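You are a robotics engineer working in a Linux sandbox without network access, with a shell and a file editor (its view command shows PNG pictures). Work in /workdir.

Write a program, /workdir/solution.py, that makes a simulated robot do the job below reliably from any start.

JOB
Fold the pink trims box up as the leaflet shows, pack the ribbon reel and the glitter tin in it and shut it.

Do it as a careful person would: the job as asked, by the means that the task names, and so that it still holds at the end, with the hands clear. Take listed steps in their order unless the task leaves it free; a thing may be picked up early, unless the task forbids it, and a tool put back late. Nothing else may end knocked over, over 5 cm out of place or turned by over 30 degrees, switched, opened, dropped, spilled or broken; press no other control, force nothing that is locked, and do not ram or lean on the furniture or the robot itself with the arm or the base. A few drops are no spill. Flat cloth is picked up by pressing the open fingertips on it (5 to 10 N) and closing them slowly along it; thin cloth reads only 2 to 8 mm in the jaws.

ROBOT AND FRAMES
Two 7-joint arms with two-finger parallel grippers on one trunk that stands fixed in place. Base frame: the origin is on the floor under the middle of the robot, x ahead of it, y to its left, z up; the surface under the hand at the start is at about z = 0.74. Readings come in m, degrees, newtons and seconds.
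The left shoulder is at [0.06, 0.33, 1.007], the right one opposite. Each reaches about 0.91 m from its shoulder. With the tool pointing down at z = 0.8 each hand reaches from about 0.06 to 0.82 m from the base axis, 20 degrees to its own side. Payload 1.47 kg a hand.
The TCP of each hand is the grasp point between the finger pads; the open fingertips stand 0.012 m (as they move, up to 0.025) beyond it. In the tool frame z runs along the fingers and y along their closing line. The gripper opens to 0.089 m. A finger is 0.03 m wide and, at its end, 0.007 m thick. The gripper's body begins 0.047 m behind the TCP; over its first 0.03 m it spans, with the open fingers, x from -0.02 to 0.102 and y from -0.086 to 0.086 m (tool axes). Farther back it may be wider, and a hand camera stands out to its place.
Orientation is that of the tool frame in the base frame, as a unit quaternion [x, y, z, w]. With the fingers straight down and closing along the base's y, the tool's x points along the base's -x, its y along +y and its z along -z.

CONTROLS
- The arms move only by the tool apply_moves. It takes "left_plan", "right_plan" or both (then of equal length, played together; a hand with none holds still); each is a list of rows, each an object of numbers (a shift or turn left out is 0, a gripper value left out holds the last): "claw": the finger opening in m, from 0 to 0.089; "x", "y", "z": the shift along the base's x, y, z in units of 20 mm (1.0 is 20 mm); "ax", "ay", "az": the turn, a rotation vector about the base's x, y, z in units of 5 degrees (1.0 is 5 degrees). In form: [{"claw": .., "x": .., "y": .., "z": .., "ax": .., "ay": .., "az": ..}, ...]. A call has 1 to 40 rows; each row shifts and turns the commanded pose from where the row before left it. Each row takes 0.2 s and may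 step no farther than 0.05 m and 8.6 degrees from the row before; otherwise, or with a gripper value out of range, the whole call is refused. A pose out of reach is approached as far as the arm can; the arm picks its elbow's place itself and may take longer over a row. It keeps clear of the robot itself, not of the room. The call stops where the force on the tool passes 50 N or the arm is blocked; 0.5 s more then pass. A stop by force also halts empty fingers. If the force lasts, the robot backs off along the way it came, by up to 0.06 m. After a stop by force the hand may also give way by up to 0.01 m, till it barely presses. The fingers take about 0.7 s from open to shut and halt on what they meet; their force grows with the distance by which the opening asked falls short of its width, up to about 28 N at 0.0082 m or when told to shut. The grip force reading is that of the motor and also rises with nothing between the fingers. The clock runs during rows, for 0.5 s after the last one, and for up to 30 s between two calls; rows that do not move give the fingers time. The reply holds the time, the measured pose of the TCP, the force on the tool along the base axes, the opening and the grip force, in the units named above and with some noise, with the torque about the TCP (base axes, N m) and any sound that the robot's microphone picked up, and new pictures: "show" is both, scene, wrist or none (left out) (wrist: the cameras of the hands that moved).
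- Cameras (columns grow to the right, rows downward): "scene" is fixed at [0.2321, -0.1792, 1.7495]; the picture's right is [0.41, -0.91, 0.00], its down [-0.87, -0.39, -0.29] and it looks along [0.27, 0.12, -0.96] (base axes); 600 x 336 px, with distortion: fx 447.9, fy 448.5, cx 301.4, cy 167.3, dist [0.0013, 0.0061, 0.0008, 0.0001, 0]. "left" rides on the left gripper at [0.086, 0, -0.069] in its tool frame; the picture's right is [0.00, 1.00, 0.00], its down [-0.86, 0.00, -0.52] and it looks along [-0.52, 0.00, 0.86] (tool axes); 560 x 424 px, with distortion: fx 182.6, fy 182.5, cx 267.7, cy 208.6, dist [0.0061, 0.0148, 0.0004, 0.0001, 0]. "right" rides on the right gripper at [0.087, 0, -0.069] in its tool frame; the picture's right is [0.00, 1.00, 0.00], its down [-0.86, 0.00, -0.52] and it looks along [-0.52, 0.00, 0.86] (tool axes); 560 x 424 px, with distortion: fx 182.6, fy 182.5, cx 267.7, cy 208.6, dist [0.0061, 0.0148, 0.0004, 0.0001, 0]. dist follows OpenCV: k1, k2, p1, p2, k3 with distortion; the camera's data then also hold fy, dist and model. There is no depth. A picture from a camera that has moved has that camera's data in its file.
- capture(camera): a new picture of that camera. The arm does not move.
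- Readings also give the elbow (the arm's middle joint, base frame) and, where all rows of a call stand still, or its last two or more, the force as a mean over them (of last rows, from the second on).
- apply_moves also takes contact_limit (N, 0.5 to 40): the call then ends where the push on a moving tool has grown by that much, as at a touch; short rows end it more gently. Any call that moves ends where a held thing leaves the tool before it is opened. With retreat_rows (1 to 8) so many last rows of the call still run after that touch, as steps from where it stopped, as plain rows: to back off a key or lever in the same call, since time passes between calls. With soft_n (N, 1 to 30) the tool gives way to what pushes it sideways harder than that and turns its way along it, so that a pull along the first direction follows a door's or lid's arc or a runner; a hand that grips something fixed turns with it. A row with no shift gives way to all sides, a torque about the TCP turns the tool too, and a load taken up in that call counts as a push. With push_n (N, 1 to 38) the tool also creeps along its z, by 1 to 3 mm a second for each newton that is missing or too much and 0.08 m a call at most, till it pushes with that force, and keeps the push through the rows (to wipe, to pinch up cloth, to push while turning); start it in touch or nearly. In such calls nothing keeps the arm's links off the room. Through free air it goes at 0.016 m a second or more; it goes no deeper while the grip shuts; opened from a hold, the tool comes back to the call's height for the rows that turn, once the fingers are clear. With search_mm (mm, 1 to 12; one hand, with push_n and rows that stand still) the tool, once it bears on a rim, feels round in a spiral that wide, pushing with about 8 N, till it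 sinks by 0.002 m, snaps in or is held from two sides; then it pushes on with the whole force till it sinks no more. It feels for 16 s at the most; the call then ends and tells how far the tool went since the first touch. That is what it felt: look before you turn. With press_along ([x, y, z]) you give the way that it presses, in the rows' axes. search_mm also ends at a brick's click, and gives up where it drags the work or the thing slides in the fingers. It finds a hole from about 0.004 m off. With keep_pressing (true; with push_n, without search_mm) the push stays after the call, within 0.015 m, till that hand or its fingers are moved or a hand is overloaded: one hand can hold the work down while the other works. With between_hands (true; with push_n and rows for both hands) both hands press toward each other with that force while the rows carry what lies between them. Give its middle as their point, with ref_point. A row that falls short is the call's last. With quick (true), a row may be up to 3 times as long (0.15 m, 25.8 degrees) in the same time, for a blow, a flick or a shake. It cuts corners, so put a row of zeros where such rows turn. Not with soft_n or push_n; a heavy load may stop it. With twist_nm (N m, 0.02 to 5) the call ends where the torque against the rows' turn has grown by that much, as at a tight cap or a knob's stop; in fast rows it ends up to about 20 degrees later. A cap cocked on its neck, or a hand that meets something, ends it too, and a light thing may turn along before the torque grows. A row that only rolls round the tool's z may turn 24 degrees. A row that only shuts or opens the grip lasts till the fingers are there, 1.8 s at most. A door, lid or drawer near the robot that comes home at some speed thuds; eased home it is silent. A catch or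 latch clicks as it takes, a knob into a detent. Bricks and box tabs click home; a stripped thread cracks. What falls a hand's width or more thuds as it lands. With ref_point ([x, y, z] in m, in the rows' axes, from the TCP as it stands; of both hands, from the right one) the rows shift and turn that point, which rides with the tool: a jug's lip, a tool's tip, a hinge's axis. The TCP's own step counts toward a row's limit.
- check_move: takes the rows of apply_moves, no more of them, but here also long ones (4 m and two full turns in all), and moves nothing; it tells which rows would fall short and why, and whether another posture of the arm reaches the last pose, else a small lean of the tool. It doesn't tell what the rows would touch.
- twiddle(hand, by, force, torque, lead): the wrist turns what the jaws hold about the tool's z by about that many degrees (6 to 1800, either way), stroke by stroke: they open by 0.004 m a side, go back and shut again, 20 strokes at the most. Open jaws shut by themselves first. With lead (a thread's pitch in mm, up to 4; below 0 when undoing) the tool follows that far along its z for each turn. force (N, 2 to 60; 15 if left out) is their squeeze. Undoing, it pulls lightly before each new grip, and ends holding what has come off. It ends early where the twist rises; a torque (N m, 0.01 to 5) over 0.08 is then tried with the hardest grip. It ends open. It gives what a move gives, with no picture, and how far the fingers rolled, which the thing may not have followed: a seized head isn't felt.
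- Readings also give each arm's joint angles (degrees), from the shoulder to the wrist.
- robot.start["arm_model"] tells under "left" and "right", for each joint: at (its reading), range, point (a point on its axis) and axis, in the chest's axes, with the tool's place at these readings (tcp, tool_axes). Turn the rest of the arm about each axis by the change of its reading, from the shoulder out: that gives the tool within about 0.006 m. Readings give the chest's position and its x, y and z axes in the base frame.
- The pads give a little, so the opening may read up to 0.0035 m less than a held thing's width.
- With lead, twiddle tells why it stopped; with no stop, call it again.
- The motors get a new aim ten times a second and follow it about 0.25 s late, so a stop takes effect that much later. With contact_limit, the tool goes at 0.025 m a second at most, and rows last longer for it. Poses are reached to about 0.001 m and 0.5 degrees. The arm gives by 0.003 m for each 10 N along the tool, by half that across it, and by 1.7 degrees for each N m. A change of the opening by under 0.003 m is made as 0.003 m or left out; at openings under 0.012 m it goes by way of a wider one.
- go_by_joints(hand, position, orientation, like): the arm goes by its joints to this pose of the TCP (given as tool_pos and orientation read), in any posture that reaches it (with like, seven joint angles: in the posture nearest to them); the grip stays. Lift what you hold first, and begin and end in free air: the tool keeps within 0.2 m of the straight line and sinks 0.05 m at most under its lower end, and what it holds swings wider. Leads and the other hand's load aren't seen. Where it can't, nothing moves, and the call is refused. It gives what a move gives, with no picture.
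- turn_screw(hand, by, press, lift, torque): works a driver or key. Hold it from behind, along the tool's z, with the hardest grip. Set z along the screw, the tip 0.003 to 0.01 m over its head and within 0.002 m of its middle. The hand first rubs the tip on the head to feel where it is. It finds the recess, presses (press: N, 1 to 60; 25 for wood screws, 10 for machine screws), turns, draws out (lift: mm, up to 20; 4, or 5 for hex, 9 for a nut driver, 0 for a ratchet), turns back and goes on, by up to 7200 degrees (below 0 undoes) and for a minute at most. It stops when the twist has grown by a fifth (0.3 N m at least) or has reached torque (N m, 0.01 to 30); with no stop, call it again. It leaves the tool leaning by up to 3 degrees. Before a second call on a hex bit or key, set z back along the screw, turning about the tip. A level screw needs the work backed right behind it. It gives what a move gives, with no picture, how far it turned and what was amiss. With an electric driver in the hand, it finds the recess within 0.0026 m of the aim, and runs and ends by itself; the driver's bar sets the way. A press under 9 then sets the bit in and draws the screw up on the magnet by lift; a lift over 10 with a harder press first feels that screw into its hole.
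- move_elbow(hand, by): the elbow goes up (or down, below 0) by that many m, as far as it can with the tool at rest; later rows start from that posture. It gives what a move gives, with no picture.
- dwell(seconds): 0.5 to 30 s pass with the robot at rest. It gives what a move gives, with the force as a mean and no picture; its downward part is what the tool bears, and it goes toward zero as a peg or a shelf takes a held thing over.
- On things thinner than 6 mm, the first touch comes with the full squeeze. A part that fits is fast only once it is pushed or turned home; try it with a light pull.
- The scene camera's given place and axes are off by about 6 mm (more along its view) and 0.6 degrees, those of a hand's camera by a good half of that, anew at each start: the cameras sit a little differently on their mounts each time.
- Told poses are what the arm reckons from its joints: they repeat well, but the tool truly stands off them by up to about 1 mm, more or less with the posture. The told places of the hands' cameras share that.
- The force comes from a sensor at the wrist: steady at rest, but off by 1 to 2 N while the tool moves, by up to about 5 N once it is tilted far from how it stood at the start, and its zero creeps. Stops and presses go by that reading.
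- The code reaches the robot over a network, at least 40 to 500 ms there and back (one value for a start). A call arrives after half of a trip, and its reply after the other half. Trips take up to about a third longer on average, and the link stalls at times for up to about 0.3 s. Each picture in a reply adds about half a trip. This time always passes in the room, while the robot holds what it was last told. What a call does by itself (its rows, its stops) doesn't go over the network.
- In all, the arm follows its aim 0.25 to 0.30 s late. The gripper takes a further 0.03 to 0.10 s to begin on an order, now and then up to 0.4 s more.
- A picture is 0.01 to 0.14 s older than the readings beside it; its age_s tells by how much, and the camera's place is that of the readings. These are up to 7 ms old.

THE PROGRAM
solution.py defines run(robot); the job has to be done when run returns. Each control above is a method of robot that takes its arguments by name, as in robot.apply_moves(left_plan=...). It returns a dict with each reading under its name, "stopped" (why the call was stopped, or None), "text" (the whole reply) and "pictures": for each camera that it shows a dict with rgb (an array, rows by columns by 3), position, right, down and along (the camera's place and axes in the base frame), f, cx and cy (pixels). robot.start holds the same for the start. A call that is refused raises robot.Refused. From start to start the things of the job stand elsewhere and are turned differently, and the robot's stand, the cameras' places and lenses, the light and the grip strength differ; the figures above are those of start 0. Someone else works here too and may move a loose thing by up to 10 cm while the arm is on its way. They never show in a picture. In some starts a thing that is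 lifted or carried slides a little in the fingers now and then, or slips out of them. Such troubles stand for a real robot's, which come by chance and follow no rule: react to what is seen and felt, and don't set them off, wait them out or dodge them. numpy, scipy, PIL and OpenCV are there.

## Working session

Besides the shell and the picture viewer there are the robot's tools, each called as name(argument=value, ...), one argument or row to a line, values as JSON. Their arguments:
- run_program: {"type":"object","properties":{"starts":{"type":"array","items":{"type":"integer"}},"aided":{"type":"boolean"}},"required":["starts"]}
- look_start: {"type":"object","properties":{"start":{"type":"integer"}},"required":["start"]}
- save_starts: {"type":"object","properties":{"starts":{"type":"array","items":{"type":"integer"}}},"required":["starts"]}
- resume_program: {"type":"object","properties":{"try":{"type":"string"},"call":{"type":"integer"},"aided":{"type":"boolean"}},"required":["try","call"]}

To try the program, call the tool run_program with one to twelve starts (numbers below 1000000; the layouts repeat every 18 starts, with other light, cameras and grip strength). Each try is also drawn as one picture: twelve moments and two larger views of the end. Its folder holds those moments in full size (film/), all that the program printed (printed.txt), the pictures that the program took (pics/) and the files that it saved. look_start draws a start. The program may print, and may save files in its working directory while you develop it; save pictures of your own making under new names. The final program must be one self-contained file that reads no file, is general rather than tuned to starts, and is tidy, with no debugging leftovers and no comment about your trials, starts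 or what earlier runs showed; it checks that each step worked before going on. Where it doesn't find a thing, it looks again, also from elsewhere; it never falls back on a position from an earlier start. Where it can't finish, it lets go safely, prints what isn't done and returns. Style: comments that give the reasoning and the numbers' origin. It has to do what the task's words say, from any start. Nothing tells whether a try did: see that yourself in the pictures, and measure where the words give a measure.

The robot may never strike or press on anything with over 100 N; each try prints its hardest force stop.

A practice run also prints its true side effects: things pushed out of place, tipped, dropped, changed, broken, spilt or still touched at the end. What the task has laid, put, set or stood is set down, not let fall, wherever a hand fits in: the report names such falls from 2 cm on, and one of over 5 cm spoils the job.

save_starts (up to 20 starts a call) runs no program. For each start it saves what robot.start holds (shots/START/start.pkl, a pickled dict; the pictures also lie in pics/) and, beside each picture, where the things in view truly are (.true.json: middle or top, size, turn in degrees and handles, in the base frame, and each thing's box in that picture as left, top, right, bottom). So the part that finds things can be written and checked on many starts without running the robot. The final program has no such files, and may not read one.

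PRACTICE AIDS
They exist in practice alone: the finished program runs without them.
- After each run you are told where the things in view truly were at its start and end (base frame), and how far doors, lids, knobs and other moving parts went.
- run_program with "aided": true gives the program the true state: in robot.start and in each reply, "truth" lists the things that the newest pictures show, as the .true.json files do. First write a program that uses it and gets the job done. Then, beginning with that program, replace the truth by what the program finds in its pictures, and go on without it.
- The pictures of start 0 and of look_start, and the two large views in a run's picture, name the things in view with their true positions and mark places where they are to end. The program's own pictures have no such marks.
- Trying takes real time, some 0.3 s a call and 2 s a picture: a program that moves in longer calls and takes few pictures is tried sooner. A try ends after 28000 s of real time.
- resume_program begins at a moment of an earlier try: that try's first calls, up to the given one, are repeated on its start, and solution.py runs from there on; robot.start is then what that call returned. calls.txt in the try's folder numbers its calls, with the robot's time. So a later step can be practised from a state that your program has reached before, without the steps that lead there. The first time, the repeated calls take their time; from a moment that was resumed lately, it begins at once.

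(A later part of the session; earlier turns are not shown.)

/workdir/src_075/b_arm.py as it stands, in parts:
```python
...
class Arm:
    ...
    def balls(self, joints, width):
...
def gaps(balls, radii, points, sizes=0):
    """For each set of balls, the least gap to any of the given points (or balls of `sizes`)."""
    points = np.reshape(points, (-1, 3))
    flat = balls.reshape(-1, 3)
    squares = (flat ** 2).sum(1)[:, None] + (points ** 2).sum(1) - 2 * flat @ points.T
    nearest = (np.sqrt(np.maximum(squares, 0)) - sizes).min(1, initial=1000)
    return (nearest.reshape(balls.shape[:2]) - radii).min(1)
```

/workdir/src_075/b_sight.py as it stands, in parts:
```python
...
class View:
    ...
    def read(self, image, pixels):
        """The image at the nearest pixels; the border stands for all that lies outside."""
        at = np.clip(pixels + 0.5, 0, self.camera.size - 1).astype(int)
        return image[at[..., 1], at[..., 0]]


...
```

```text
truly, at the start (base frame, m): pink trims box middle [0.525, -0.113, 0.741], turned -157.0 degrees; ribbon reel middle [0.597, 0.185, 0.755], turned 18.0 degrees; pink trims box inside top [0.526, -0.115, 0.743], turned -157.0 degrees; glitter tin middle [0.569, 0.271, 0.754], turned 18.0 degrees; pink trims box right side middle [0.416, -0.159, 0.741], turned to -0.0 degrees (shut 90.0, open 0.0); pink trims box right back ear middle [0.454, -0.249, 0.741], turned to 0.0 degrees (shut 90.0, open 0.0); pink trims box right front ear middle [0.378, -0.069, 0.741], turned to -0.0 degrees (shut 90.0, open 0.0); pink trims box back wall middle [0.563, -0.204, 0.741], turned to -0.0 degrees (shut 90.0, open 0.0); pink trims box front wall middle [0.487, -0.022, 0.741], turned to -0.0 degrees (shut 90.0, open 0.0);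 ribbon board middle [0.583, 0.228, 0.743], turned 18.0 degrees; pink trims box right lid wing middle [0.501, -0.334, 0.741], turned to 0.0 degrees (shut 90.0, open 0.0); pink trims box inner wall middle [0.464, 0.032, 0.741], turned to -0.0 degrees (shut 90.0, open 0.0); pink trims box wall top middle [0.475, 0.005, 0.741], turned to -0.0 degrees (shut 90.0, open 0.0); pink trims box lid middle [0.599, -0.289, 0.741], turned to 0.0 degrees (shut 90.0, open 0.0); pink trims box left side middle [0.634, -0.067, 0.741], turned to -0.0 degrees (shut 90.0, open 0.0); pink trims box left back ear middle [0.671, -0.157, 0.741], turned to 0.0 degrees (shut 90.0, open 0.0)
truly, at the end (base frame, m): ribbon board middle [0.583, 0.228, 0.743], turned 18.0 degrees; pink trims box wall top middle [0.528, 0.065, 0.795], turned to 82.4 degrees (shut 90.0, open 0.0); pink trims box front wall middle [0.528, 0.068, 0.768], turned to 89.5 degrees (shut 90.0, open 0.0); pink trims box inner wall middle [0.528, 0.061, 0.769], turned to 96.8 degrees (shut 90.0, open 0.0); pink trims box right side middle [0.437, -0.004, 0.768], turned to 89.7 degrees (shut 90.0, open 0.0); pink trims box right lid wing middle [0.444, -0.008, 0.773], turned to 98.1 degrees (shut 90.0, open 0.0)
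truly, parts that move: pink trims box right side turns from 90 (shut) to 0 (open) degrees: -0 at the start, -0 to 129.9 on the way, 89.7 at the end; pink trims box right back ear turns from 90 (shut) to 0 (open) degrees: 0 at the start, 0 to 162 on the way, 91.4 at the end; pink trims box right front ear turns from 90 (shut) to 0 (open) degrees: -0 at the start, -0 to 140 on the way, 89.6 at the end; pink trims box back wall turns from 90 (shut) to 0 (open) degrees: -0 at the start, -0.2 to 90.6 on the way, 87.9 at the end; pink trims box front wall turns from 90 (shut) to 0 (open) degrees: -0 at the start, -0 to 89.9 on the way, 89.5 at the end; pink trims box right lid wing turns from 90 (shut) to 0 (open) degrees: 0 at the start, -0.1 to 172 on the way, 98.1 at the end; pink trims box inner wall turns from 90 (shut) to 0 (open) degrees: -0 at the start, -0 to 108.8 on the way, 96.8 at the end; pink trims box wall top turns from 90 (shut) to 0 (open) degrees: -0 at the start, -0 to 96.9 on the way, 82.4 at the end
The box is folded, packed and shut.

start 313: the program ran to its end; ended at 1091 s after 432 calls; force stops 0; side effects: none; picture: runs/076_start313/film.png
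truly, at the start (base frame, m): pink trims box middle [0.526, -0.184, 0.741], turned -178.0 degrees; ribbon reel middle [0.478, 0.13, 0.755], turned 138.0 degrees; pink trims box inside top [0.526, -0.186, 0.743], turned -178.0 degrees; glitter tin middle [0.418, 0.063, 0.754], turned 138.0 degrees; pink trims box right side middle [0.408, -0.188, 0.741], turned to -0.0 degrees (shut 90.0, open 0.0); pink trims box right back ear middle [0.412, -0.286, 0.741], turned to 0.0 degrees (shut 90.0, open 0.0); pink trims box right front ear middle [0.405, -0.091, 0.741], turned to -0.0 degrees (shut 90.0, open 0.0); pink trims box back wall middle [0.53, -0.282, 0.741], turned to -0.0 degrees (shut 90.0, open 0.0); pink trims box front wall middle [0.523, -0.086, 0.741], turned to -0.0 degrees (shut 90.0, open 0.0); pink trims box right lid wing middle [0.426, -0.382, 0.741], turned to 0.0 degrees (shut 90.0, open 0.0); pink trims box wall top middle [0.522, -0.056, 0.741], turned to -0.0 degrees (shut 90.0, open 0.0); ribbon board middle [0.448, 0.096, 0.743], turned 138.0 degrees; pink trims box inner wall middle [0.521, -0.027, 0.741], turned to -0.0 degrees (shut 90.0, open 0.0); pink trims box lid middle [0.533, -0.375, 0.741], turned to 0.0 degrees (shut 90.0, open 0.0); pink trims box left side middle [0.644, -0.18, 0.741], turned to -0.0 degrees (shut 90.0, open 0.0); pink trims box left back ear middle [0.648, -0.277, 0.741], turned to 0.0 degrees (shut 90.0, open 0.0)
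truly, at the end (base frame, m): pink trims box middle [0.462, -0.173, 0.741], turned -180.0 degrees; ribbon reel middle [0.426, -0.171, 0.752], turned 138.0 degrees; glitter tin middle [0.5, -0.172, 0.751], turned 138.0 degrees; ribbon board middle [0.448, 0.096, 0.743], turned 138.0 degrees; pink trims box right back ear middle [0.399, -0.241, 0.768], turned to 91.0 degrees (shut 90.0, open 0.0); pink trims box back wall middle [0.462, -0.246, 0.768], turned to 87.8 degrees (shut 90.0, open 0.0)
truly, parts that move: pink trims box right side turns from 90 (shut) to 0 (open) degrees: -0 at the start, -0 to 128.9 on the way, 89.6 at the end; pink trims box right back ear turns from 90 (shut) to 0 (open) degrees: 0 at the start, 0 to 158 on the way, 91 at the end; pink trims box right front ear turns from 90 (shut) to 0 (open) degrees: -0 at the start, -0 to 138.5 on the way, 89.6 at the end; pink trims box back wall turns from 90 (shut) to 0 (open) degrees: -0 at the start, -0.1 to 90.5 on the way, 87.8 at the end; pink trims box front wall turns from 90 (shut) to 0 (open) degrees: -0 at the start, -0 to 89.9 on the way, 89.5 at the end; pink trims box right lid wing turns from 90 (shut) to 0 (open) degrees: 0 at the start, 0 to 172 on the way, 98.9 at the end; pink trims box wall top turns from 90 (shut) to 0 (open) degrees: -0 at the start, -0 to 97.2 on the way, 83.3 at the end; pink trims box inner wall turns from 90 (shut) to 0 (open) degrees: -0 at the start, -0 to 108.6 on the way, 95.9 at the end
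The box is folded, packed and shut.

start 314: the program ran to its end; ended at 1052 s after 448 calls; force stops 0; side effects: none; picture: runs/076_start314/film.png
truly, at the start (base frame, m): pink trims box middle [0.345, -0.152, 0.741], turned 174.0 degrees; ribbon reel middle [0.325, 0.138, 0.755], turned 4.0 degrees; pink trims box inside top [0.345, -0.153, 0.743], turned 174.0 degrees; glitter tin middle [0.319, 0.228, 0.754], turned 4.0 degrees; pink trims box left side middle [0.463, -0.165, 0.741], turned to -0.0 degrees (shut 90.0, open 0.0); pink trims box left front ear middle [0.473, -0.068, 0.741], turned to -0.0 degrees (shut 90.0, open 0.0); pink trims box front wall middle [0.356, -0.054, 0.741], turned to -0.0 degrees (shut 90.0, open 0.0); pink trims box left back ear middle [0.452, -0.261, 0.741], turned to 0.0 degrees (shut 90.0, open 0.0); pink trims box wall top middle [0.359, -0.024, 0.741], turned to -0.0 degrees (shut 90.0, open 0.0); pink trims box inner wall middle [0.362, 0.005, 0.741], turned to -0.0 degrees (shut 90.0, open 0.0); pink trims box back wall middle [0.334, -0.249, 0.741], turned to -0.0 degrees (shut 90.0, open 0.0); trims box leaflet middle [0.724, -0.167, 0.873], turned -101.0 degrees; pink trims box right side middle [0.228, -0.139, 0.741], turned to -0.0 degrees (shut 90.0, open 0.0); pink trims box right front ear middle [0.238, -0.042, 0.741], turned to -0.0 degrees (shut 90.0, open 0.0); pink trims box left lid wing middle [0.43, -0.357, 0.741], turned to 0.0 degrees (shut 90.0, open 0.0); pink trims box lid middle [0.324, -0.342, 0.741], turned to 0.0 degrees (shut 90.0, open 0.0)
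truly, at the end (base frame, m): pink trims box middle [0.44, 0.004, 0.741], turned 179.0 degrees; ribbon board middle [0.32, 0.185, 0.743], turned 3.0 degrees; pink trims box wall top middle [0.441, 0.072, 0.795], turned to 84.1 degrees (shut 90.0, open 0.0); pink trims box front wall middle [0.441, 0.075, 0.768], turned to 89.5 degrees (shut 90.0, open 0.0); pink trims box inner wall middle [0.441, 0.068, 0.769], turned to 95.1 degrees (shut 90.0, open 0.0); pink trims box lid flap middle [0.441, 0.064, 0.77], turned to 86.8 degrees (shut 90.0, open 0.0); pink trims box right side middle [0.348, 0.005, 0.768], turned to 89.7 degrees (shut 90.0, open 0.0); pink trims box right lid wing middle [0.356, 0.001, 0.774], turned to 98.6 degrees (shut 90.0, open 0.0); pink trims box lid middle [0.44, -0.003, 0.793], turned to 93.0 degrees (shut 90.0, open 0.0)
truly, parts that move: pink trims box left side turns from 90 (shut) to 0 (open) degrees: -0 at the start, -0 to 130.4 on the way, 89.7 at the end; pink trims box left front ear turns from 90 (shut) to 0 (open) degrees: -0 at the start, -0 to 135.2 on the way, 89.6 at the end; pink trims box front wall turns from 90 (shut) to 0 (open) degrees: -0 at the start, -0 to 89.9 on the way, 89.5 at the end; pink trims box left back ear turns from 90 (shut) to 0 (open) degrees: 0 at the start, 0 to 163.4 on the way, 91.7 at the end; pink trims box wall top turns from 90 (shut) to 0 (open) degrees: -0 at the start, -0 to 96.9 on the way, 84.1 at the end; pink trims box inner wall turns from 90 (shut) to 0 (open) degrees: -0 at the start, -0 to 109.2 on the way, 95.1 at the end; pink trims box back wall turns from 90 (shut) to 0 (open) degrees: -0 at the start, -0.3 to 90.6 on the way, 87.9 at the end; pink trims box right side turns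 from 90 (shut) to 0 (open) degrees: -0 at the start, -0 to 128.8 on the way, 89.7 at the end
The box is folded, packed and shut.

start 315: the program ran to its end; ended at 1206 s after 478 calls; force stops 0; side effects: none; picture: runs/076_start315/film.png
truly, at the start (base frame, m): pink trims box middle [0.664, -0.196, 0.741], turned 168.0 degrees; ribbon reel middle [0.541, 0.086, 0.755], turned 130.0 degrees; pink trims box inside top [0.663, -0.198, 0.743], turned 168.0 degrees; glitter tin middle [0.472, 0.028, 0.754], turned 130.0 degrees; ribbon board middle [0.507, 0.057, 0.743], turned 130.0 degrees; pink trims box right back ear middle [0.528, -0.267, 0.741], turned to 0.0 degrees (shut 90.0, open 0.0); pink trims box right lid wing middle [0.518, -0.364, 0.741], turned to 0.0 degrees (shut 90.0, open 0.0); pink trims box right side middle [0.548, -0.171, 0.741], turned to -0.0 degrees (shut 90.0, open 0.0); pink trims box lid middle [0.624, -0.383, 0.741], turned to 0.0 degrees (shut 90.0, open 0.0); pink trims box back wall middle [0.643, -0.292, 0.741], turned to -0.0 degrees (shut 90.0, open 0.0); pink trims box right front ear middle [0.569, -0.076, 0.741], turned to -0.0 degrees (shut 90.0, open 0.0); pink trims box lid flap middle [0.605, -0.47, 0.741], turned to 0.0 degrees (shut 90.0, open 0.0); pink trims box inner wall middle [0.697, -0.042, 0.741], turned to -0.0 degrees (shut 90.0, open 0.0); pink trims box left lid wing middle [0.727, -0.409, 0.741], turned to 0.0 degrees (shut 90.0, open 0.0); pink trims box wall top middle [0.691, -0.071, 0.741], turned to -0.0 degrees (shut 90.0, open 0.0); pink trims box front wall middle [0.685, -0.1, 0.741], turned to -0.0 degrees (shut 90.0, open 0.0)
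truly, at the end (base frame, m): pink trims box middle [0.611, -0.08, 0.741], turned -180.0 degrees; ribbon board middle [0.507, 0.057, 0.743], turned 130.0 degrees
truly, parts that move: pink trims box right back ear turns from 90 (shut) to 0 (open) degrees: 0 at the start, 0 to 159.4 on the way, 90.9 at the end; pink trims box right lid wing turns from 90 (shut) to 0 (open) degrees: 0 at the start, 0 to 172 on the way, 98.8 at the end; pink trims box right side turns from 90 (shut) to 0 (open) degrees: -0 at the start, -0 to 126.9 on the way, 89.5 at the end; pink trims box lid turns from 90 (shut) to 0 (open) degrees: 0 at the start, -0.1 to 93 on the way, 93 at the end; pink trims box back wall turns from 90 (shut) to 0 (open) degrees: -0 at the start, -0.4 to 90.5 on the way, 87.8 at the end; pink trims box right front ear turns from 90 (shut) to 0 (open) degrees: -0 at the start, -0 to 137 on the way, 89.6 at the end; pink trims box lid flap turns from 90 (shut) to 0 (open) degrees: 0 at the start, 0 to 130.4 on the way, 86.9 at the end; pink trims box inner wall turns from 90 (shut) to 0 (open) degrees: -0 at the start, -0 to 108.7 on the way, 96.9 at the end
The box is folded, packed and shut.

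start 316: the program ran to its end; ended at 1234 s after 468 calls; force stops 0; side effects: none; picture: runs/076_start316/film.png
truly, at the start (base frame, m): pink trims box middle [0.507, -0.191, 0.741], turned -161.0 degrees; ribbon reel middle [0.436, 0.077, 0.755], turned -39.0 degrees; pink trims box inside top [0.508, -0.193, 0.743], turned -161.0 degrees; glitter tin middle [0.493, 0.147, 0.754], turned -39.0 degrees; ribbon board middle [0.465, 0.112, 0.743], turned -39.0 degrees; pink trims box right back ear middle [0.427, -0.322, 0.741], turned to 0.0 degrees (shut 90.0, open 0.0); pink trims box right lid wing middle [0.469, -0.41, 0.741], turned to 0.0 degrees (shut 90.0, open 0.0); pink trims box back wall middle [0.539, -0.284, 0.741], turned to -0.0 degrees (shut 90.0, open 0.0); pink trims box lid middle [0.569, -0.372, 0.741], turned to 0.0 degrees (shut 90.0, open 0.0); pink trims box right side middle [0.395, -0.23, 0.741], turned to -0.0 degrees (shut 90.0, open 0.0); pink trims box inner wall middle [0.455, -0.042, 0.741], turned to -0.0 degrees (shut 90.0, open 0.0); pink trims box wall top middle [0.465, -0.07, 0.741], turned to -0.0 degrees (shut 90.0, open 0.0); pink trims box lid flap middle [0.598, -0.456, 0.741], turned to 0.0 degrees (shut 90.0, open 0.0); pink trims box front wall middle [0.475, -0.098, 0.741], turned to -0.0 degrees (shut 90.0, open 0.0); pink trims box left back ear middle [0.65, -0.245, 0.741], turned to 0.0 degrees (shut 90.0, open 0.0); pink trims box left lid wing middle [0.672, -0.34, 0.741], turned to 0.0 degrees (shut 90.0, open 0.0)
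truly, at the end (base frame, m): pink trims box middle [0.48, -0.156, 0.741], turned -179.0 degrees; ribbon reel middle [0.517, -0.154, 0.752], turned -38.0 degrees; pink trims box inside top [0.48, -0.158, 0.743], turned -179.0 degrees; glitter tin middle [0.443, -0.155, 0.751], turned -39.0 degrees; ribbon board middle [0.465, 0.112, 0.743], turned -39.0 degrees; pink trims box right back ear middle [0.418, -0.224, 0.768], turned to 91.8 degrees (shut 90.0, open 0.0)
truly, parts that move: pink trims box right back ear turns from 90 (shut) to 0 (open) degrees: 0 at the start, 0 to 160.6 on the way, 91.8 at the end; pink trims box right lid wing turns from 90 (shut) to 0 (open) degrees: 0 at the start, 0 to 172 on the way, 99.2 at the end; pink trims box back wall turns from 90 (shut) to 0 (open) degrees: -0 at the start, -0.1 to 90.6 on the way, 87.9 at the end; pink trims box lid turns from 90 (shut) to 0 (open) degrees: 0 at the start, 0 to 93.9 on the way, 93.9 at the end; pink trims box right side turns from 90 (shut) to 0 (open) degrees: -0 at the start, -0 to 128.8 on the way, 89.8 at the end; pink trims box inner wall turns from 90 (shut) to 0 (open) degrees: -0 at the start, -0 to 109 on the way, 97.3 at the end; pink trims box wall top turns from 90 (shut) to 0 (open) degrees: -0 at the start, -0 to 96.8 on the way, 81.9 at the end; pink trims box lid flap turns from 90 (shut) to 0 (open) degrees: 0 at the start, 0 to 129.5 on the way, 85.9 at the end
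While trying to fold up the lid flap: the holding hand met something on its way down.
The box is folded, packed and shut.

start 317: the program ran to its end; ended at 1188 s after 503 calls; force stops 0; side effects: none; picture: runs/076_start317/film.png
truly, at the start (base frame, m): pink trims box middle [0.605, -0.119, 0.741], turned -169.0 degrees; ribbon reel middle [0.497, 0.221, 0.755], turned -174.0 degrees; pink trims box inside top [0.605, -0.12, 0.743], turned -169.0 degrees; glitter tin middle [0.506, 0.131, 0.754], turned -174.0 degrees; pink trims box right side middle [0.489, -0.142, 0.741], turned to -0.0 degrees (shut 90.0, open 0.0); pink trims box right front ear middle [0.47, -0.046, 0.741], turned to -0.0 degrees (shut 90.0, open 0.0); pink trims box right back ear middle [0.509, -0.238, 0.741], turned to 0.0 degrees (shut 90.0, open 0.0); pink trims box front wall middle [0.586, -0.022, 0.741], turned to -0.0 degrees (shut 90.0, open 0.0); pink trims box back wall middle [0.624, -0.215, 0.741], turned to -0.0 degrees (shut 90.0, open 0.0); ribbon board middle [0.501, 0.176, 0.743], turned -174.0 degrees; pink trims box right lid wing middle [0.538, -0.33, 0.741], turned to 0.0 degrees (shut 90.0, open 0.0); pink trims box wall top middle [0.58, 0.007, 0.741], turned to -0.0 degrees (shut 90.0, open 0.0); pink trims box inner wall middle [0.574, 0.036, 0.741], turned to 0.0 degrees (shut 90.0, open 0.0); pink trims box lid middle [0.643, -0.306, 0.741], turned to 0.0 degrees (shut 90.0, open 0.0); pink trims box left side middle [0.721, -0.095, 0.741], turned to -0.0 degrees (shut 90.0, open 0.0); pink trims box left front ear middle [0.701, 0.0, 0.741], turned to -0.0 degrees (shut 90.0, open 0.0)
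truly, at the end (base frame, m): pink trims box middle [0.554, -0.08, 0.741], turned 180.0 degrees; ribbon board middle [0.501, 0.176, 0.743], turned -174.0 degrees
truly, parts that move: pink trims box right side turns from 90 (shut) to 0 (open) degrees: -0 at the start, -0 to 130.6 on the way, 89.7 at the end; pink trims box right front ear turns from 90 (shut) to 0 (open) degrees: -0 at the start, -0 to 137.8 on the way, 89.6 at the end; pink trims box right back ear turns from 90 (shut) to 0 (open) degrees: 0 at the start, 0 to 158.8 on the way, 91.2 at the end; pink trims box front wall turns from 90 (shut) to 0 (open) degrees: -0 at the start, -0 to 89.9 on the way, 89.5 at the end; pink trims box back wall turns from 90 (shut) to 0 (open) degrees: -0 at the start, -0.2 to 90.5 on the way, 87.9 at the end; pink trims box right lid wing turns from 90 (shut) to 0 (open) degrees: 0 at the start, 0 to 172 on the way, 98.4 at the end; pink trims box wall top turns from 90 (shut) to 0 (open) degrees: -0 at the start, -0 to 97.1 on the way, 83.7 at the end; pink trims box inner wall turns from 90 (shut) to 0 (open) degrees: 0 at the start, 0 to 108.6 on the way, 95.4 at the end
The box is folded, packed and shut.
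```

```bash
cd /workdir; for s in 306 309; do echo "== $s"; ls runs/076_start$s; cat runs/076_start$s/printed.txt | tail -20 | cut -c1-300; tail -8 runs/076_start$s/calls.txt; done; ls -la --time-style=full-iso runs/076_start3*/calls.txt | cut -c30-; free -m; uptime
```

```text
== 306
calls.txt
film
film.png
pics
printed.txt
solution.py
While trying to fold up the right lid wing: the left arm found no way: it found no way there; nothing moved.
260 567.4 s apply_moves
261 569.6 s go_by_joints
262 571.7 s go_by_joints
263 573.0 s apply_moves
264 576.1 s go_by_joints
265 576.2 s capture
266 578.9 s go_by_joints
267 579.2 s capture
== 309
calls.txt
film
film.png
pics
printed.txt
solution.py
231 579.6 s go_by_joints
232 581.8 s apply_moves
233 583.9 s apply_moves
234 586.4 s go_by_joints
235 586.8 s capture
236 588.8 s apply_moves
237 592.1 s go_by_joints
238 592.5 s capture
7 1970-01-01 00:00:00.000000000 +0000 runs/076_start306/calls.txt
9 1970-01-01 00:00:00.000000000 +0000 runs/076_start307/calls.txt
1 1970-01-01 00:00:00.000000000 +0000 runs/076_start308/calls.txt
6 1970-01-01 00:00:00.000000000 +0000 runs/076_start309/calls.txt
3 1970-01-01 00:00:00.000000000 +0000 runs/076_start310/calls.txt
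1 1970-01-01 00:00:00.000000000 +0000 runs/076_start311/calls.txt
0 1970-01-01 00:00:00.000000000 +0000 runs/076_start312/calls.txt
4 1970-01-01 00:00:00.000000000 +0000 runs/076_start313/calls.txt
8 1970-01-01 00:00:00.000000000 +0000 runs/076_start314/calls.txt
4 1970-01-01 00:00:00.000000000 +0000 runs/076_start315/calls.txt
2 1970-01-01 00:00:00.000000000 +0000 runs/076_start316/calls.txt
5 1970-01-01 00:00:00.000000000 +0000 runs/076_start317/calls.txt
               total        used        free      shared  buff/cache   available
Mem:            3984         290        3763          13         110        3694
Swap:              0           0           0
 22:01:42 up 12:12,  0 users,  load average: 0.00, 0.02, 0.14
```

```bash
cd /workdir && cat >> tmp/seq.py <<'E'
import resource; print('peak MB',resource.getrusage(resource.RUSAGE_SELF).ru_maxrss//1024)
E
OMP_NUM_THREADS=1 python tmp/seq.py "[0]"
python - <<'E'
p='/workdir/src/b_arm.py'; s=open(p).read()
old=s[s.index("    flat = balls.reshape(-1, 3)"):]
new='''    flat, nearest = balls.reshape(-1, 3), []
    for part in np.array_split(flat, len(flat) * len(points) // 200000 + 1):  # in parts, to save memory
        squares = (part ** 2).sum(1)[:, None] + (points ** 2).sum(1) - 2 * part @ points.T
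        nearest.append((np.sqrt(np.maximum(squares, 0)) - sizes).min(1, initial=1000))
    return (np.concatenate(nearest).reshape(balls.shape[:2]) - radii).min(1)
'''
open(p,'w').write(s.replace(old,new))
E
OMP_NUM_THREADS=1 python tmp/seq.py "[0]"
```

```text
0: 537,-191,168 s1 33 s2 35 e 35 e 34 e 31 e 23 wall 35 roll 35 seat 35 wR [drag 35->489,-60,180] 31 wL 35 flap 35 lid [drag 35->489,-150,180] 28 t17
peak MB 984
0: 537,-191,168 s1 33 s2 35 e 35 e 34 e 31 e 23 wall 35 roll 35 seat 35 wR [drag 35->489,-60,180] 31 wL 35 flap 35 lid [drag 35->489,-150,180] 28 t12
peak MB 177
```

View /workdir/runs/076_start308/film.png

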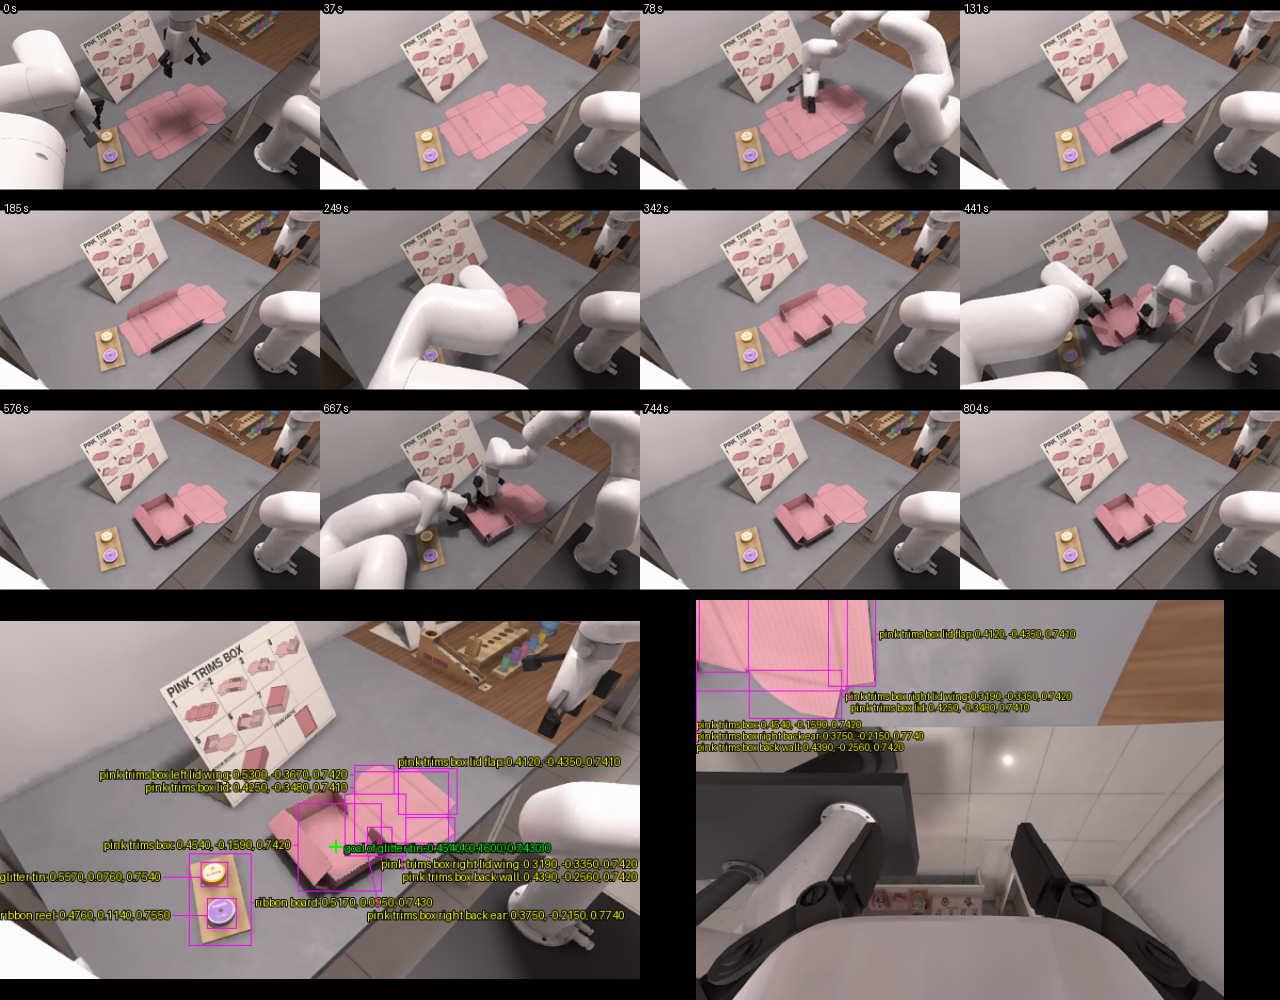

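```bash
cd /workdir; ls; wc -l src/*; ls runs | tail -15; cat tmp/driver.py
```

```text
__pycache__
mont.py
old
ops.py
pics
runs
shots
solution.py
src
src_062
src_066
src_075
start0
tmp
vis.py
xl.py
      0 src/__pycache__
    191 src/a_geom.py
    108 src/b_arm.py
    404 src/b_sight.py
    142 src/c_rig.py
    163 src/d_plan.py
    103 src/devlog.py
    180 src/e_moves.py
    332 src/f_bench.py
    385 src/g_job.py
   2008 total
073_start223
074_start223
075_start223
076_start306
076_start307
076_start308
076_start309
076_start310
076_start311
076_start312
076_start313
076_start314
076_start315
076_start316
076_start317
import sys; sys.path.insert(0,'/workdir/src')
from g_job import *
Dev.tries=6wc: src/__pycache__: Is a directory
```

```bash
cd /workdir; cat src/g_job.py
```

```text
from f_bench import *

# ---------------------------------------------------------------------------------------
# The leaflet's steps. A crease springs back by about half of the most that it was bent; by
# 42% if it is kept there for 5 s, and by 40% after 20 s. So panels are bent too far and kept so.

WALL_MIDDLE = -68 * V  # of the rolled front wall
CREASED = {"front wall": 50, "wall top": 56, "inner wall": 38}
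SHUT = {"back wall": 88, "lid": 90, "lid flap": 90, "left lid wing": 90, "right lid wing": 90,
        "left back ear": 90, "right back ear": 90}


def lever(edge, points):
    """A handicap for holding where the push on an edge would turn the box about the hold."""
    return 0.1 * np.abs(np.cross(points - edge.hinge, edge.out)[:, 2])


def edge_options(hinges, out, length, peak, extra=lambda edge: [], alone=0):
    """The ways of lifting an edge at one of several places."""
    along = np.cross(Z, out)
    edges = [Edge(np.array(hinge), out, length, a * along, c * along)
             for hinge, a, c in product(hinges, (1, -1), (1, -1))]
    return [Option([edge.beside(-5, 0), *edge.under(5, 0)[:2], raised(edge.carrying(45), 70),
                    *map(edge.carrying, np.linspace(30, peak, 3)), *extra(edge)], edge, 0, alone)
            for edge in edges]


class Job(Bench):
    def expect(self, name, hoped):
        self.outcomes = [{name: angle} for angle in (hoped, *range(0, hoped - 10, 10))]

    def lift(self, hand, edge, now, peak, load, overhang=0):
        """Get a finger under an edge that stands at the angle `now`, and carry it up to `peak`.
        Raised card may lean out over the edge by `overhang`."""
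        first = np.degrees(np.arcsin(15 / edge.length))
        if now > first:
            start = edge.carrying(now)
            start = start._replace(p=start.p + 20 * edge.out)
            self.go(hand, [self.hover(start), start, *edge.arc(now, peak)])
            return
        self.go(hand, [edge.beside(-8 - overhang, 55)])
        if self.go(hand, [edge.beside(-8 - overhang, 8), edge.beside(-8, 8)], contact_limit=6):
            raise Miss("the finger met something on its way down")
        # The arm's reckoning is good to 1 mm, a third of the card, so the table is felt for.
        free = self.rig.force(hand)
        for z in (0.3, -0.4, -1.1, -1.8):
            self.go(hand, [edge.beside(-6, z)])
            touch = (self.rig.force(hand) - free)[2]
            if touch > 0.8:
                z += (touch - 0.5) / 3.3  # the arm gives 1 mm for 3.3 N along the tool
                break
        else:
            z = -0.5  # this edge lies beyond the table's
        depth = 1.5 + load / 1.6  # and 1 mm for 1.6 N across it
        for _ in range(4):
            self.go(hand, [edge.beside(depth, z)])
            push = (self.rig.force(hand) - free) @ self.box.R @ edge.out
            if push > load - 1.2:
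                break
            depth += (load - push) / 1.6
        else:
            raise Miss("the finger found no edge to lift")
        self.go(hand, edge.under(depth, z) + edge.arc(first, peak))

    def ease_off(self, hand, edge, peak, last):
        """Let a panel back slowly, for a sudden release undoes some of the crease."""
        self.go(hand, [edge.carrying(angle, 2) for angle in np.arange(peak - 12, last - 12, -12)])

    def fold_side(self, side):
        name, out = named(side) + " side", side * U
        holds = self.presses([(-side * u, v, CARD) for u in (0, 30) for v in (-40, 0, 40)], [{name: 90}, {name: 130}])
        hinges = [SIDE_HINGE * out + v * V for v in (-25, 25)]
        hand, edge = self.set_up(edge_options(hinges, out, SIDE_EDGE - SIDE_HINGE, 130), holds, lever)
        self.expect(name, 77)
        self.lift(hand, edge, self.angle(name), 130, 5.5)  # beyond 135 degrees the ears jam
        self.rig.wait(12)
        self.ease_off(hand, edge, 130, 60)

    def fold_a_side(self):
        """The first side is the one nearer to the robot, unless that keeps failing."""
        self.fold_side(np.sign(cos(self.box.yaw)) * (1 if self.attempt % 3 == 2 else -1))

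    def fold_ear(self, side, end):
        """Front ears must stay short of 90 degrees, to leave room for the inner wall. Back ears
        must reach it, or they stand out over the back wall and wedge it down."""
        name = f"{named(side)} {'back' if end > 0 else 'front'} ear"
        peak = 164 if end > 0 else 142
        holds = self.pinches([side], [(-end * v, 28) for v in (15, 30)], -end * V, (20, 32, 44))
        leans = [(U, 0), *((heading(angle), 20) for angle in range(0, 360, 45))]
        works = [Option([ear_way(side, end, R, angle) for angle in (-25, 60, peak)], R, 0.4 * tilt)
                 for (toward, tilt), camera in product(leans, range(0, 360, 45))
                 for R in [lean(toward, tilt) @ upright(heading(camera))]]
        hand, R = self.set_up(works, holds)
        self.expect(name, round(0.57 * peak))
        self.go(hand, [ear_way(side, end, R, angle) for angle in np.linspace(-25, peak, 11)])
        self.rig.wait(4)
        self.go(hand, [ear_way(side, end, R, angle) for angle in np.linspace(peak - 15, 60, 6)])

    def braces(self):
        """Holds that stand a side upright, so that the front wall stops against it."""
        return self.pinches((1, -1), [(0, 26), (18, 26)], V, (20, 32, 44), [{"front wall": 90}])

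    def raise_front_wall(self):
        hinges = [u * U - WALL_HINGE * V for u in (-15, 15)]
        hand, edge = self.set_up(edge_options(hinges, -V, FRONT_EDGE - WALL_HINGE, 90), self.braces(), lever)
        self.expect("front wall", 40)
        self.lift(hand, edge, self.angle("front wall"), 90, 4)
        self.ease_off(hand, edge, 90, 30)

    def roll_inner_wall(self):
        """Over the last 20 degrees the tabs scrape along the base, which takes 20 N. That would
        push the box out of the other hand's hold, so the jaws squeeze the two walls together."""
        opening = roof_ways if self.angle("wall top") > 40 else creasing_ways
        wall = np.clip(self.angle("front wall"), 30, 85)
        # The path keeps 3 mm to the front: too far back, the finger slips off the inner wall's edge.
        works = [Option(ways[::3], (ways, camera, slant), 0.3 * abs(slant[1]) + 0.05 * abs(slant[0]))
                 for camera, slant in product((U, -U), product((-35, 0, 35), (-12, 0, 12)))
                 for ways in [aside(opening(camera, wall) + closing_ways(camera), *slant, v=-3)]]
        hand, (ways, camera, slant) = self.set_up(works, self.braces())
        self.outcomes = [ROLLED, *({"front wall": a, "wall top": b, "inner wall": c}
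                                   for a, (b, c) in product((35, 50, 65), ((0, 0), (25, 8), (54, 15), (54, 38))))]
        if Dev.offset is not None:  #DEV
            self.box = Place(*tplace(Dev.new).to_room(Dev.offset)[:2], tplace(Dev.new).yaw); SAY('OFFSET', Dev.offset)  #DEV
        if Dev.slow:  #DEV
            for way in ways:  #DEV
                self.go(hand, [way], show="wrist")  #DEV
            ways = ways[-1:]  #DEV
        self.go(hand, ways, show="wrist")
        self.squeeze_home(hand, camera, slant)

    def squeeze_home(self, hand, camera, slant=(0, 0)):
        """Squeeze the walls together, afresh if friction stalls them. Then go up and press on
        the wall's top; the tabs click home at about 8 N."""
        for tries_left in (3, 2, 1, 0):
            self.go(hand, aside([astride(camera, 27), astride(camera, 0, 4)], *slant))
            self.rig.shift(hand, 0, 0, rows=6, show="wrist")
            width = self.rig.pose(hand).width
            if width < 3 * CARD + 4:
                break
            if width > 30 or not tries_left:  # that wide, the inner wall butts against the pad
                self.rig.shift(hand, 0, 70)
                raise Miss("the inner wall did not come home")
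            self.go(hand, aside([astride(camera, 35, 4)], *slant))
        *over, down = aside([tips_at(WALL_MIDDLE + z * Z, upright(camera), width, 3)
                             for z, width in ((8, 30), (80, 30), (80, 0), (64, 0), (42, 0))], *slant)
        self.go(hand, over)
        self.go(hand, [down], contact_limit=14, show="wrist")

    def seat_tabs(self):
        """Only for tabs that did not click when the wall was rolled over."""
        def over(camera):
            return tips_at(WALL_MIDDLE + 10 * Z, upright(camera), 44)

        hand, camera = self.set_up([Option([over(camera)], camera) for camera in (U, -U)])
        self.outcomes = [ROLLED, CREASED]
        if self.go(hand, [over(camera)], contact_limit=5):
            raise Miss("the fingers met the wall on their way down")
        self.squeeze_home(hand, camera)

    def fold_on_lid(self, name, hinges, length, points, peak, extra=lambda edge: []):
        """Lift a panel of the lid, which is pressed down meanwhile or it would come up too."""
        holds = self.presses(points, [{name: angle} for angle in (90, 130, 170)])
        hand, edge = self.set_up(edge_options(hinges, PANELS[name].out, length, peak, extra), holds, lever, 25)
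        self.expect(name, 77)
        self.lift(hand, edge, self.angle(name), peak, 6.5)
        return hand, edge

    def fold_wing(self, side):
        """A wing that leans out at all would land on top of the side, so it is bent right over."""
        name = named(side) + " lid wing"
        hand, edge = self.fold_on_lid(
            name, [side * WING_HINGE * U + 208 * V], WING_EDGE - WING_HINGE,
            [(-side * u, v, CARD) for u in (15, 40) for v in (160, 190, 220)], 120,
            lambda edge: [edge.changing_over()[1], edge.pressing(174, 5)])
        self.expect(name, 95)
        self.ease_off(hand, edge, 120, 50)
        self.go(hand, edge.changing_over())
        self.go(hand, [*(edge.pressing(angle, 15) for angle in (60, 85, 110, 135)), edge.pressing(148),
                       edge.pressing(161, 5), edge.pressing(174, 5), raised(edge.pressing(174, 5), -3)])
        self.rig.wait(2.5)
        self.go(hand, [edge.pressing(angle) for angle in (150, 130, 110, 95, 80, 65)])

    def fold_flap(self):
        """The flap is left leaning out: only its friction on the front wall keeps the lid shut."""
        hand, edge = self.fold_on_lid("lid flap", [FLAP_HINGE * V], FLAP_EDGE - FLAP_HINGE,
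                                      [(u, v, CARD) for u in (-25, 0, 25) for v in (150, 175)], 130)
        self.rig.wait(10)
        self.ease_off(hand, edge, 130, 60)

    # -- packing

    def in_box(self, points):
        return (np.abs(self.box.from_room(points)[:, :2]) < [SIDE_HINGE - 15, WALL_HINGE - 15]).all(1)

    def contents(self):
        """Where the last survey shows things inside the box: those that were set down there, and
        those that were not and so have fallen in. One that stands on its edge scores only half."""
        if not self.views:  #DEV
            self.survey()  #DEV
        spots = find_discs(self.views[-1], self.box, self.angles, CARD, self.in_box, 0.35)
        FOUND_DISCS('packed', spots, self.views[-1:])  #DEV
        spots = self.box.from_room(np.reshape(spots, (-1, 3)))
        set_down = gaps(spots[:, None], 0, self.stowed) < 20
        return spots[set_down], spots[~set_down]

    def floor_at(self, spot):
        """The height of what a thing lies on at a spot."""
        if (np.abs(self.board.from_room(spot)[:2]) < np.add(BOARD_HALF, 20)).all():
            return BOARD_TOP
        return CARD if chart_at(self.box.from_room(spot)) else 0

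    def outside(self, views):
        """The next thing to be packed, and how many there are left."""
        spots = find_discs(views[-1], self.box, self.angles, BOARD_TOP, lambda points: ~self.in_box(points))
        FOUND_DISCS('loose', spots, views[-1:])  #DEV
        return spots and spots[0], len(spots)

    def pack(self, name):
        """A thing that has fallen into the box is taken up again and set down properly, unless
        the fingers keep failing to get round it there."""
        packed, fallen = self.contents()
        if len(fallen) and self.attempt > 3:
            self.stowed.append(fallen[0])
        elif len(fallen):
            self.stow(name, self.box.to_room(fallen[0]), np.vstack([packed, fallen[1:]]), DISC_WIDTH + 16)
        else:
            spot = self.seek(name, self.outside, 1, [self.look_at(self.board, [U, -U], 260)])
            self.note_board(self.board, 0)
            self.stow(name, spot, packed, DISC_WIDTH + 26)

    def stow(self, name, spot, others, wide):
        """Take a thing from a spot in the room and set it down in the box, beside the `others`."""
        def gripping(point, R, width):
            """The fingertips come to 3 mm above the thing's foot as they close on it."""
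            return tips_at(point + 3 * Z, R, DISC_WIDTH)._replace(width=width)

        floor = self.floor_at(spot)
        source = self.box.from_room(spot + floor * Z)
        # The far half is filled first, so that nothing is carried over what lies in the box already.
        goals = np.array([(np.copysign(1, source[0]) * u, 2, CARD) for u in (-36, 36, -56, 56)])
        goal = goals[np.minimum(gaps(goals[:, None], 0, others), DISC_WIDTH + 12).argmax()]
        tight, loose = DISC_WIDTH - 11, DISC_WIDTH + 14
        solid = np.vstack([self.raised_card([]), *(ring(DISC_WIDTH / 2, DISC_HEIGHT) + each for each in others)])
        options = []
        for R in map(upright, map(heading, range(0, 360, 30))):
            take, put = gripping(source, R, wide), gripping(goal, R, loose)
            gap = gaps(hand_balls(*zip(take[:3], put[:3])), HAND_RADII, solid).min()
            # In the box there is most room for fingers that close from front to back.
            options.append(Option([take, self.hover(put), put], R, 8 * abs(R[1, 0]) + max(0, 10 - 3 * gap)))
        work = self.plan(options, movable=False).work
        self.planner.withdraw(self.top())
        self.planner.enter(self.box, work)
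        hand, R = work.hand, work.option.detail
        view = self.rig.view(hand)
        spots = find_discs(view, self.box, self.angles, floor, lambda points: np.linalg.norm(points - spot, axis=1) < 20)
        FOUND_DISCS('close', spots, [view])  #DEV
        if spots:
            source = self.box.from_room(spots[0] + floor * Z)
        elif self.attempt % 2 == 0:  # seen there a second time, it is only hidden from here
            raise Miss(f"the {name} is not where it was")

        self.go(hand, [raised(gripping(source, R, wide), WALL_HEIGHT)])
        if self.go(hand, [gripping(source, R, wide)], contact_limit=5):
            raise Miss("the fingers met something on their way down")
        self.rig.shift(hand, 0, tight)
        if abs(self.rig.pose(hand).width - DISC_WIDTH) > 6:
            self.rig.shift(hand, 0, wide)
            raise Miss(f"the fingers did not close on the {name}")
        # The thing may slide in the grip, by 15 mm before it would be out. Until the box has been
        # seen under it, the place for it is where it came from.
        self.carrying = hand, self.box.carry(raised(gripping(source, R, tight), 16))
        self.go(hand, [raised(gripping(point, R, tight), 16 + WALL_HEIGHT - point[2]) for point in (source, goal)],
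                holding=True)
        self.glance(hand)
        self.carrying = hand, self.box.carry(raised(gripping(goal, R, tight), 16))
        self.put_down()
        self.stowed.append(goal)

    # -- shutting

    def lid_slope(self):
        return self.angle("back wall") + self.angle("lid")

    def expect_lid(self):
        self.outcomes = [SHUT, *({**SHUT, "back wall": wall, "lid": lid} for wall, lid in ((85, 84), (82, 80))),
                         *({"back wall": wall, "lid": lid, "lid flap": flap} for flap in (77, 40)
                           for wall, lid in product(range(0, 80, 12), (0, 18, 36, 54)))]

    def tuck_lid(self):
        """Swing the lid over and tuck its flap in behind the front wall."""
        wall, lid = self.angle("back wall"), self.angle("lid")
        holds = self.pinches((1, -1), [(-18, 32)], -V, (44, 49), [{"back wall": 90, "lid": a} for a in (0, 25, 40)])
        works = edge_options([WALL_HINGE * V], V, FLAP_HINGE + CARD / 2 - WALL_HINGE, 90, lambda edge: [
            swing_way(edge.camera, 90, 40), tuck_way(edge.camera, 46, 60), tuck_way(edge.camera, 46),
            tuck_way(edge.camera, 73), *(lid_way(edge.camera, angle, 112, 25) for angle in (80, 93))], alone=3)
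        hand, edge = self.set_up(works, holds)
        camera, holder = edge.camera, other(hand)
        self.expect_lid()
        if wall > 25:
            ways = [swing_way(camera, angle, lid) for angle in np.linspace(wall, 90, 5)]
            start = ways[0]._replace(p=ways[0].p + 35 * V)
            self.go(hand, [self.hover(start), start, *ways])
        else:
            self.lift(hand, edge, wall + 0.7 * lid, 90, 4, overhang=6 + 45 * cos(self.angle("lid flap")))
        self.go(hand, [swing_way(camera, 90, angle) for angle in (15, 30, 38, 46) if angle > lid - 5], show="wrist")
        views, lifted = [self.rig.view(name) for name in ("scene", hand)], {"back wall": 90, "lid": 46}
        if likeliest(views, self.box, self.angles, [lifted, {"back wall": 10, "lid": 10}]) != lifted:
            raise Miss("the lid did not come up")
        SAY('lid up', LAST['scores'] - LAST['scores'][0])  #DEV
        self.go(hand, [lid_way(camera, 46, radius, tilt) for radius, tilt in ((107, 0), (95, -14))], show="wrist")
        self.go(hand, [tuck_way(camera, 46, flap) for flap in (50, 65, 80, 95, 112, 128)], show="wrist")

        # From here on the holding hand would be in the lid's way.
        self.rig.shift(holder, 0, 24)
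        self.pinching = None
        self.rig.shift(holder, -70 * self.rig.pose(holder).R[:, 2])
        self.rig.shift(holder, self.box.R @ [0, -120, 40])
        self.planner.withdraw(100, keep=hand)

        self.go(hand, [tuck_way(camera, angle) for angle in (52, 58)], show="wrist")
        if self.go(hand, [tuck_way(camera, angle) for angle in (64, 69, 74)], contact_limit=7, show="wrist"):
            raise Miss("the flap or a wing landed on a wall")
        self.go(hand, [lid_way(camera, 76, 100, 12, width, 1) for width in (45, 55, 65, 75, OPEN)], show="wrist")
        return hand, camera

    def shut_lid(self):
        """The box has no catch. The lid stays down only if it is kept there until its two
        creases have lost most of their spring, which takes about a minute."""
        if self.attempt % 2 and self.angle("back wall") < 25:
            for side in (1, -1):
                self.fold_ear(side, 1)
                self.survey()
        if self.lid_slope() < 160:
            hand, camera = self.tuck_lid()
        else:
            hand, camera = self.set_up([Option([lid_way(camera, angle, 112, 25) for angle in (66, 92)], camera)
                                        for camera in (U, -U)], movable=False)
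            self.expect_lid()
            self.go(hand, [lid_way(camera, angle, 112, 25) for angle in (66, 73)])
        if self.go(hand, [lid_way(camera, angle, 112, 25) for angle in (80, 84, 87)], contact_limit=12, show="wrist"):
            raise Miss("the lid met something on its way down")
        self.go(hand, [lid_way(camera, angle, 112, 25) for angle in (90, 93)], show="wrist")
        self.rig.wait(75)
        self.go(hand, [lid_way(camera, angle, 112, 25, rows=6) for angle in range(90, 79, -2)], show="wrist")

    def steps(self):
        """The steps in the leaflet's order: what each is, how to see that it is done, how to do it."""
        def up(name, least):
            return lambda: self.angle(name) >= least

        sides = [(side, named(side)) for side in (1, -1)]
        steps = [("find the box", lambda: self.box, self.look_round),
                 ("fold up a side", self.raised_sides, self.fold_a_side)]
        steps += [(f"fold up the {word} side", up(f"{word} side", 60), partial(self.fold_side, side))
                  for side, word in sides]
        steps += [(f"fold in the {word} {which} ear", up(f"{word} {which} ear", 60), partial(self.fold_ear, side, end))
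                  for (side, word), (end, which) in product(sides, ((-1, "front"), (1, "back")))]
        steps += [("raise the front wall", up("front wall", 25), self.raise_front_wall),
                  ("roll the inner wall over", lambda: is_rolled(self.angles), self.roll_inner_wall),
                  ("press the tabs into their slots", lambda: self.rig.clicks >= 2, self.seat_tabs)]
        steps += [(f"fold up the {word} lid wing", up(f"{word} lid wing", 85), partial(self.fold_wing, side))
                  for side, word in sides]
        steps += [("fold up the lid flap", up("lid flap", 60), self.fold_flap)]
        steps += [("pack the ribbon reel", lambda: len(self.contents()[0]) > 0, partial(self.pack, "ribbon reel")),
                  ("pack the glitter tin", lambda: len(self.contents()[0]) > 1, partial(self.pack, "glitter tin"))]
        return steps + [("shut the lid", lambda: self.lid_slope() > 172.5, self.shut_lid)]


def run(robot):
    job = Job(robot)
    job = make(Job, robot)  #DEV
    steps = job.steps()
    steps = steps[Dev.first(steps):]  #DEV
    try:
        while steps:
            job.until(*steps[0])
            steps.pop(0)
        print("The box is folded, packed and shut.")
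    except (GiveUp, robot.Refused) as reason:
        print(f"Stopped: {reason}. Not done: {'; '.join(what for what, _, _ in steps)}.")
    try:
        job.let_go()
    except (Miss, robot.Refused) as reason:
        print(f"The hands could not be sent away: {reason}.")
    END(job)  #DEV
```

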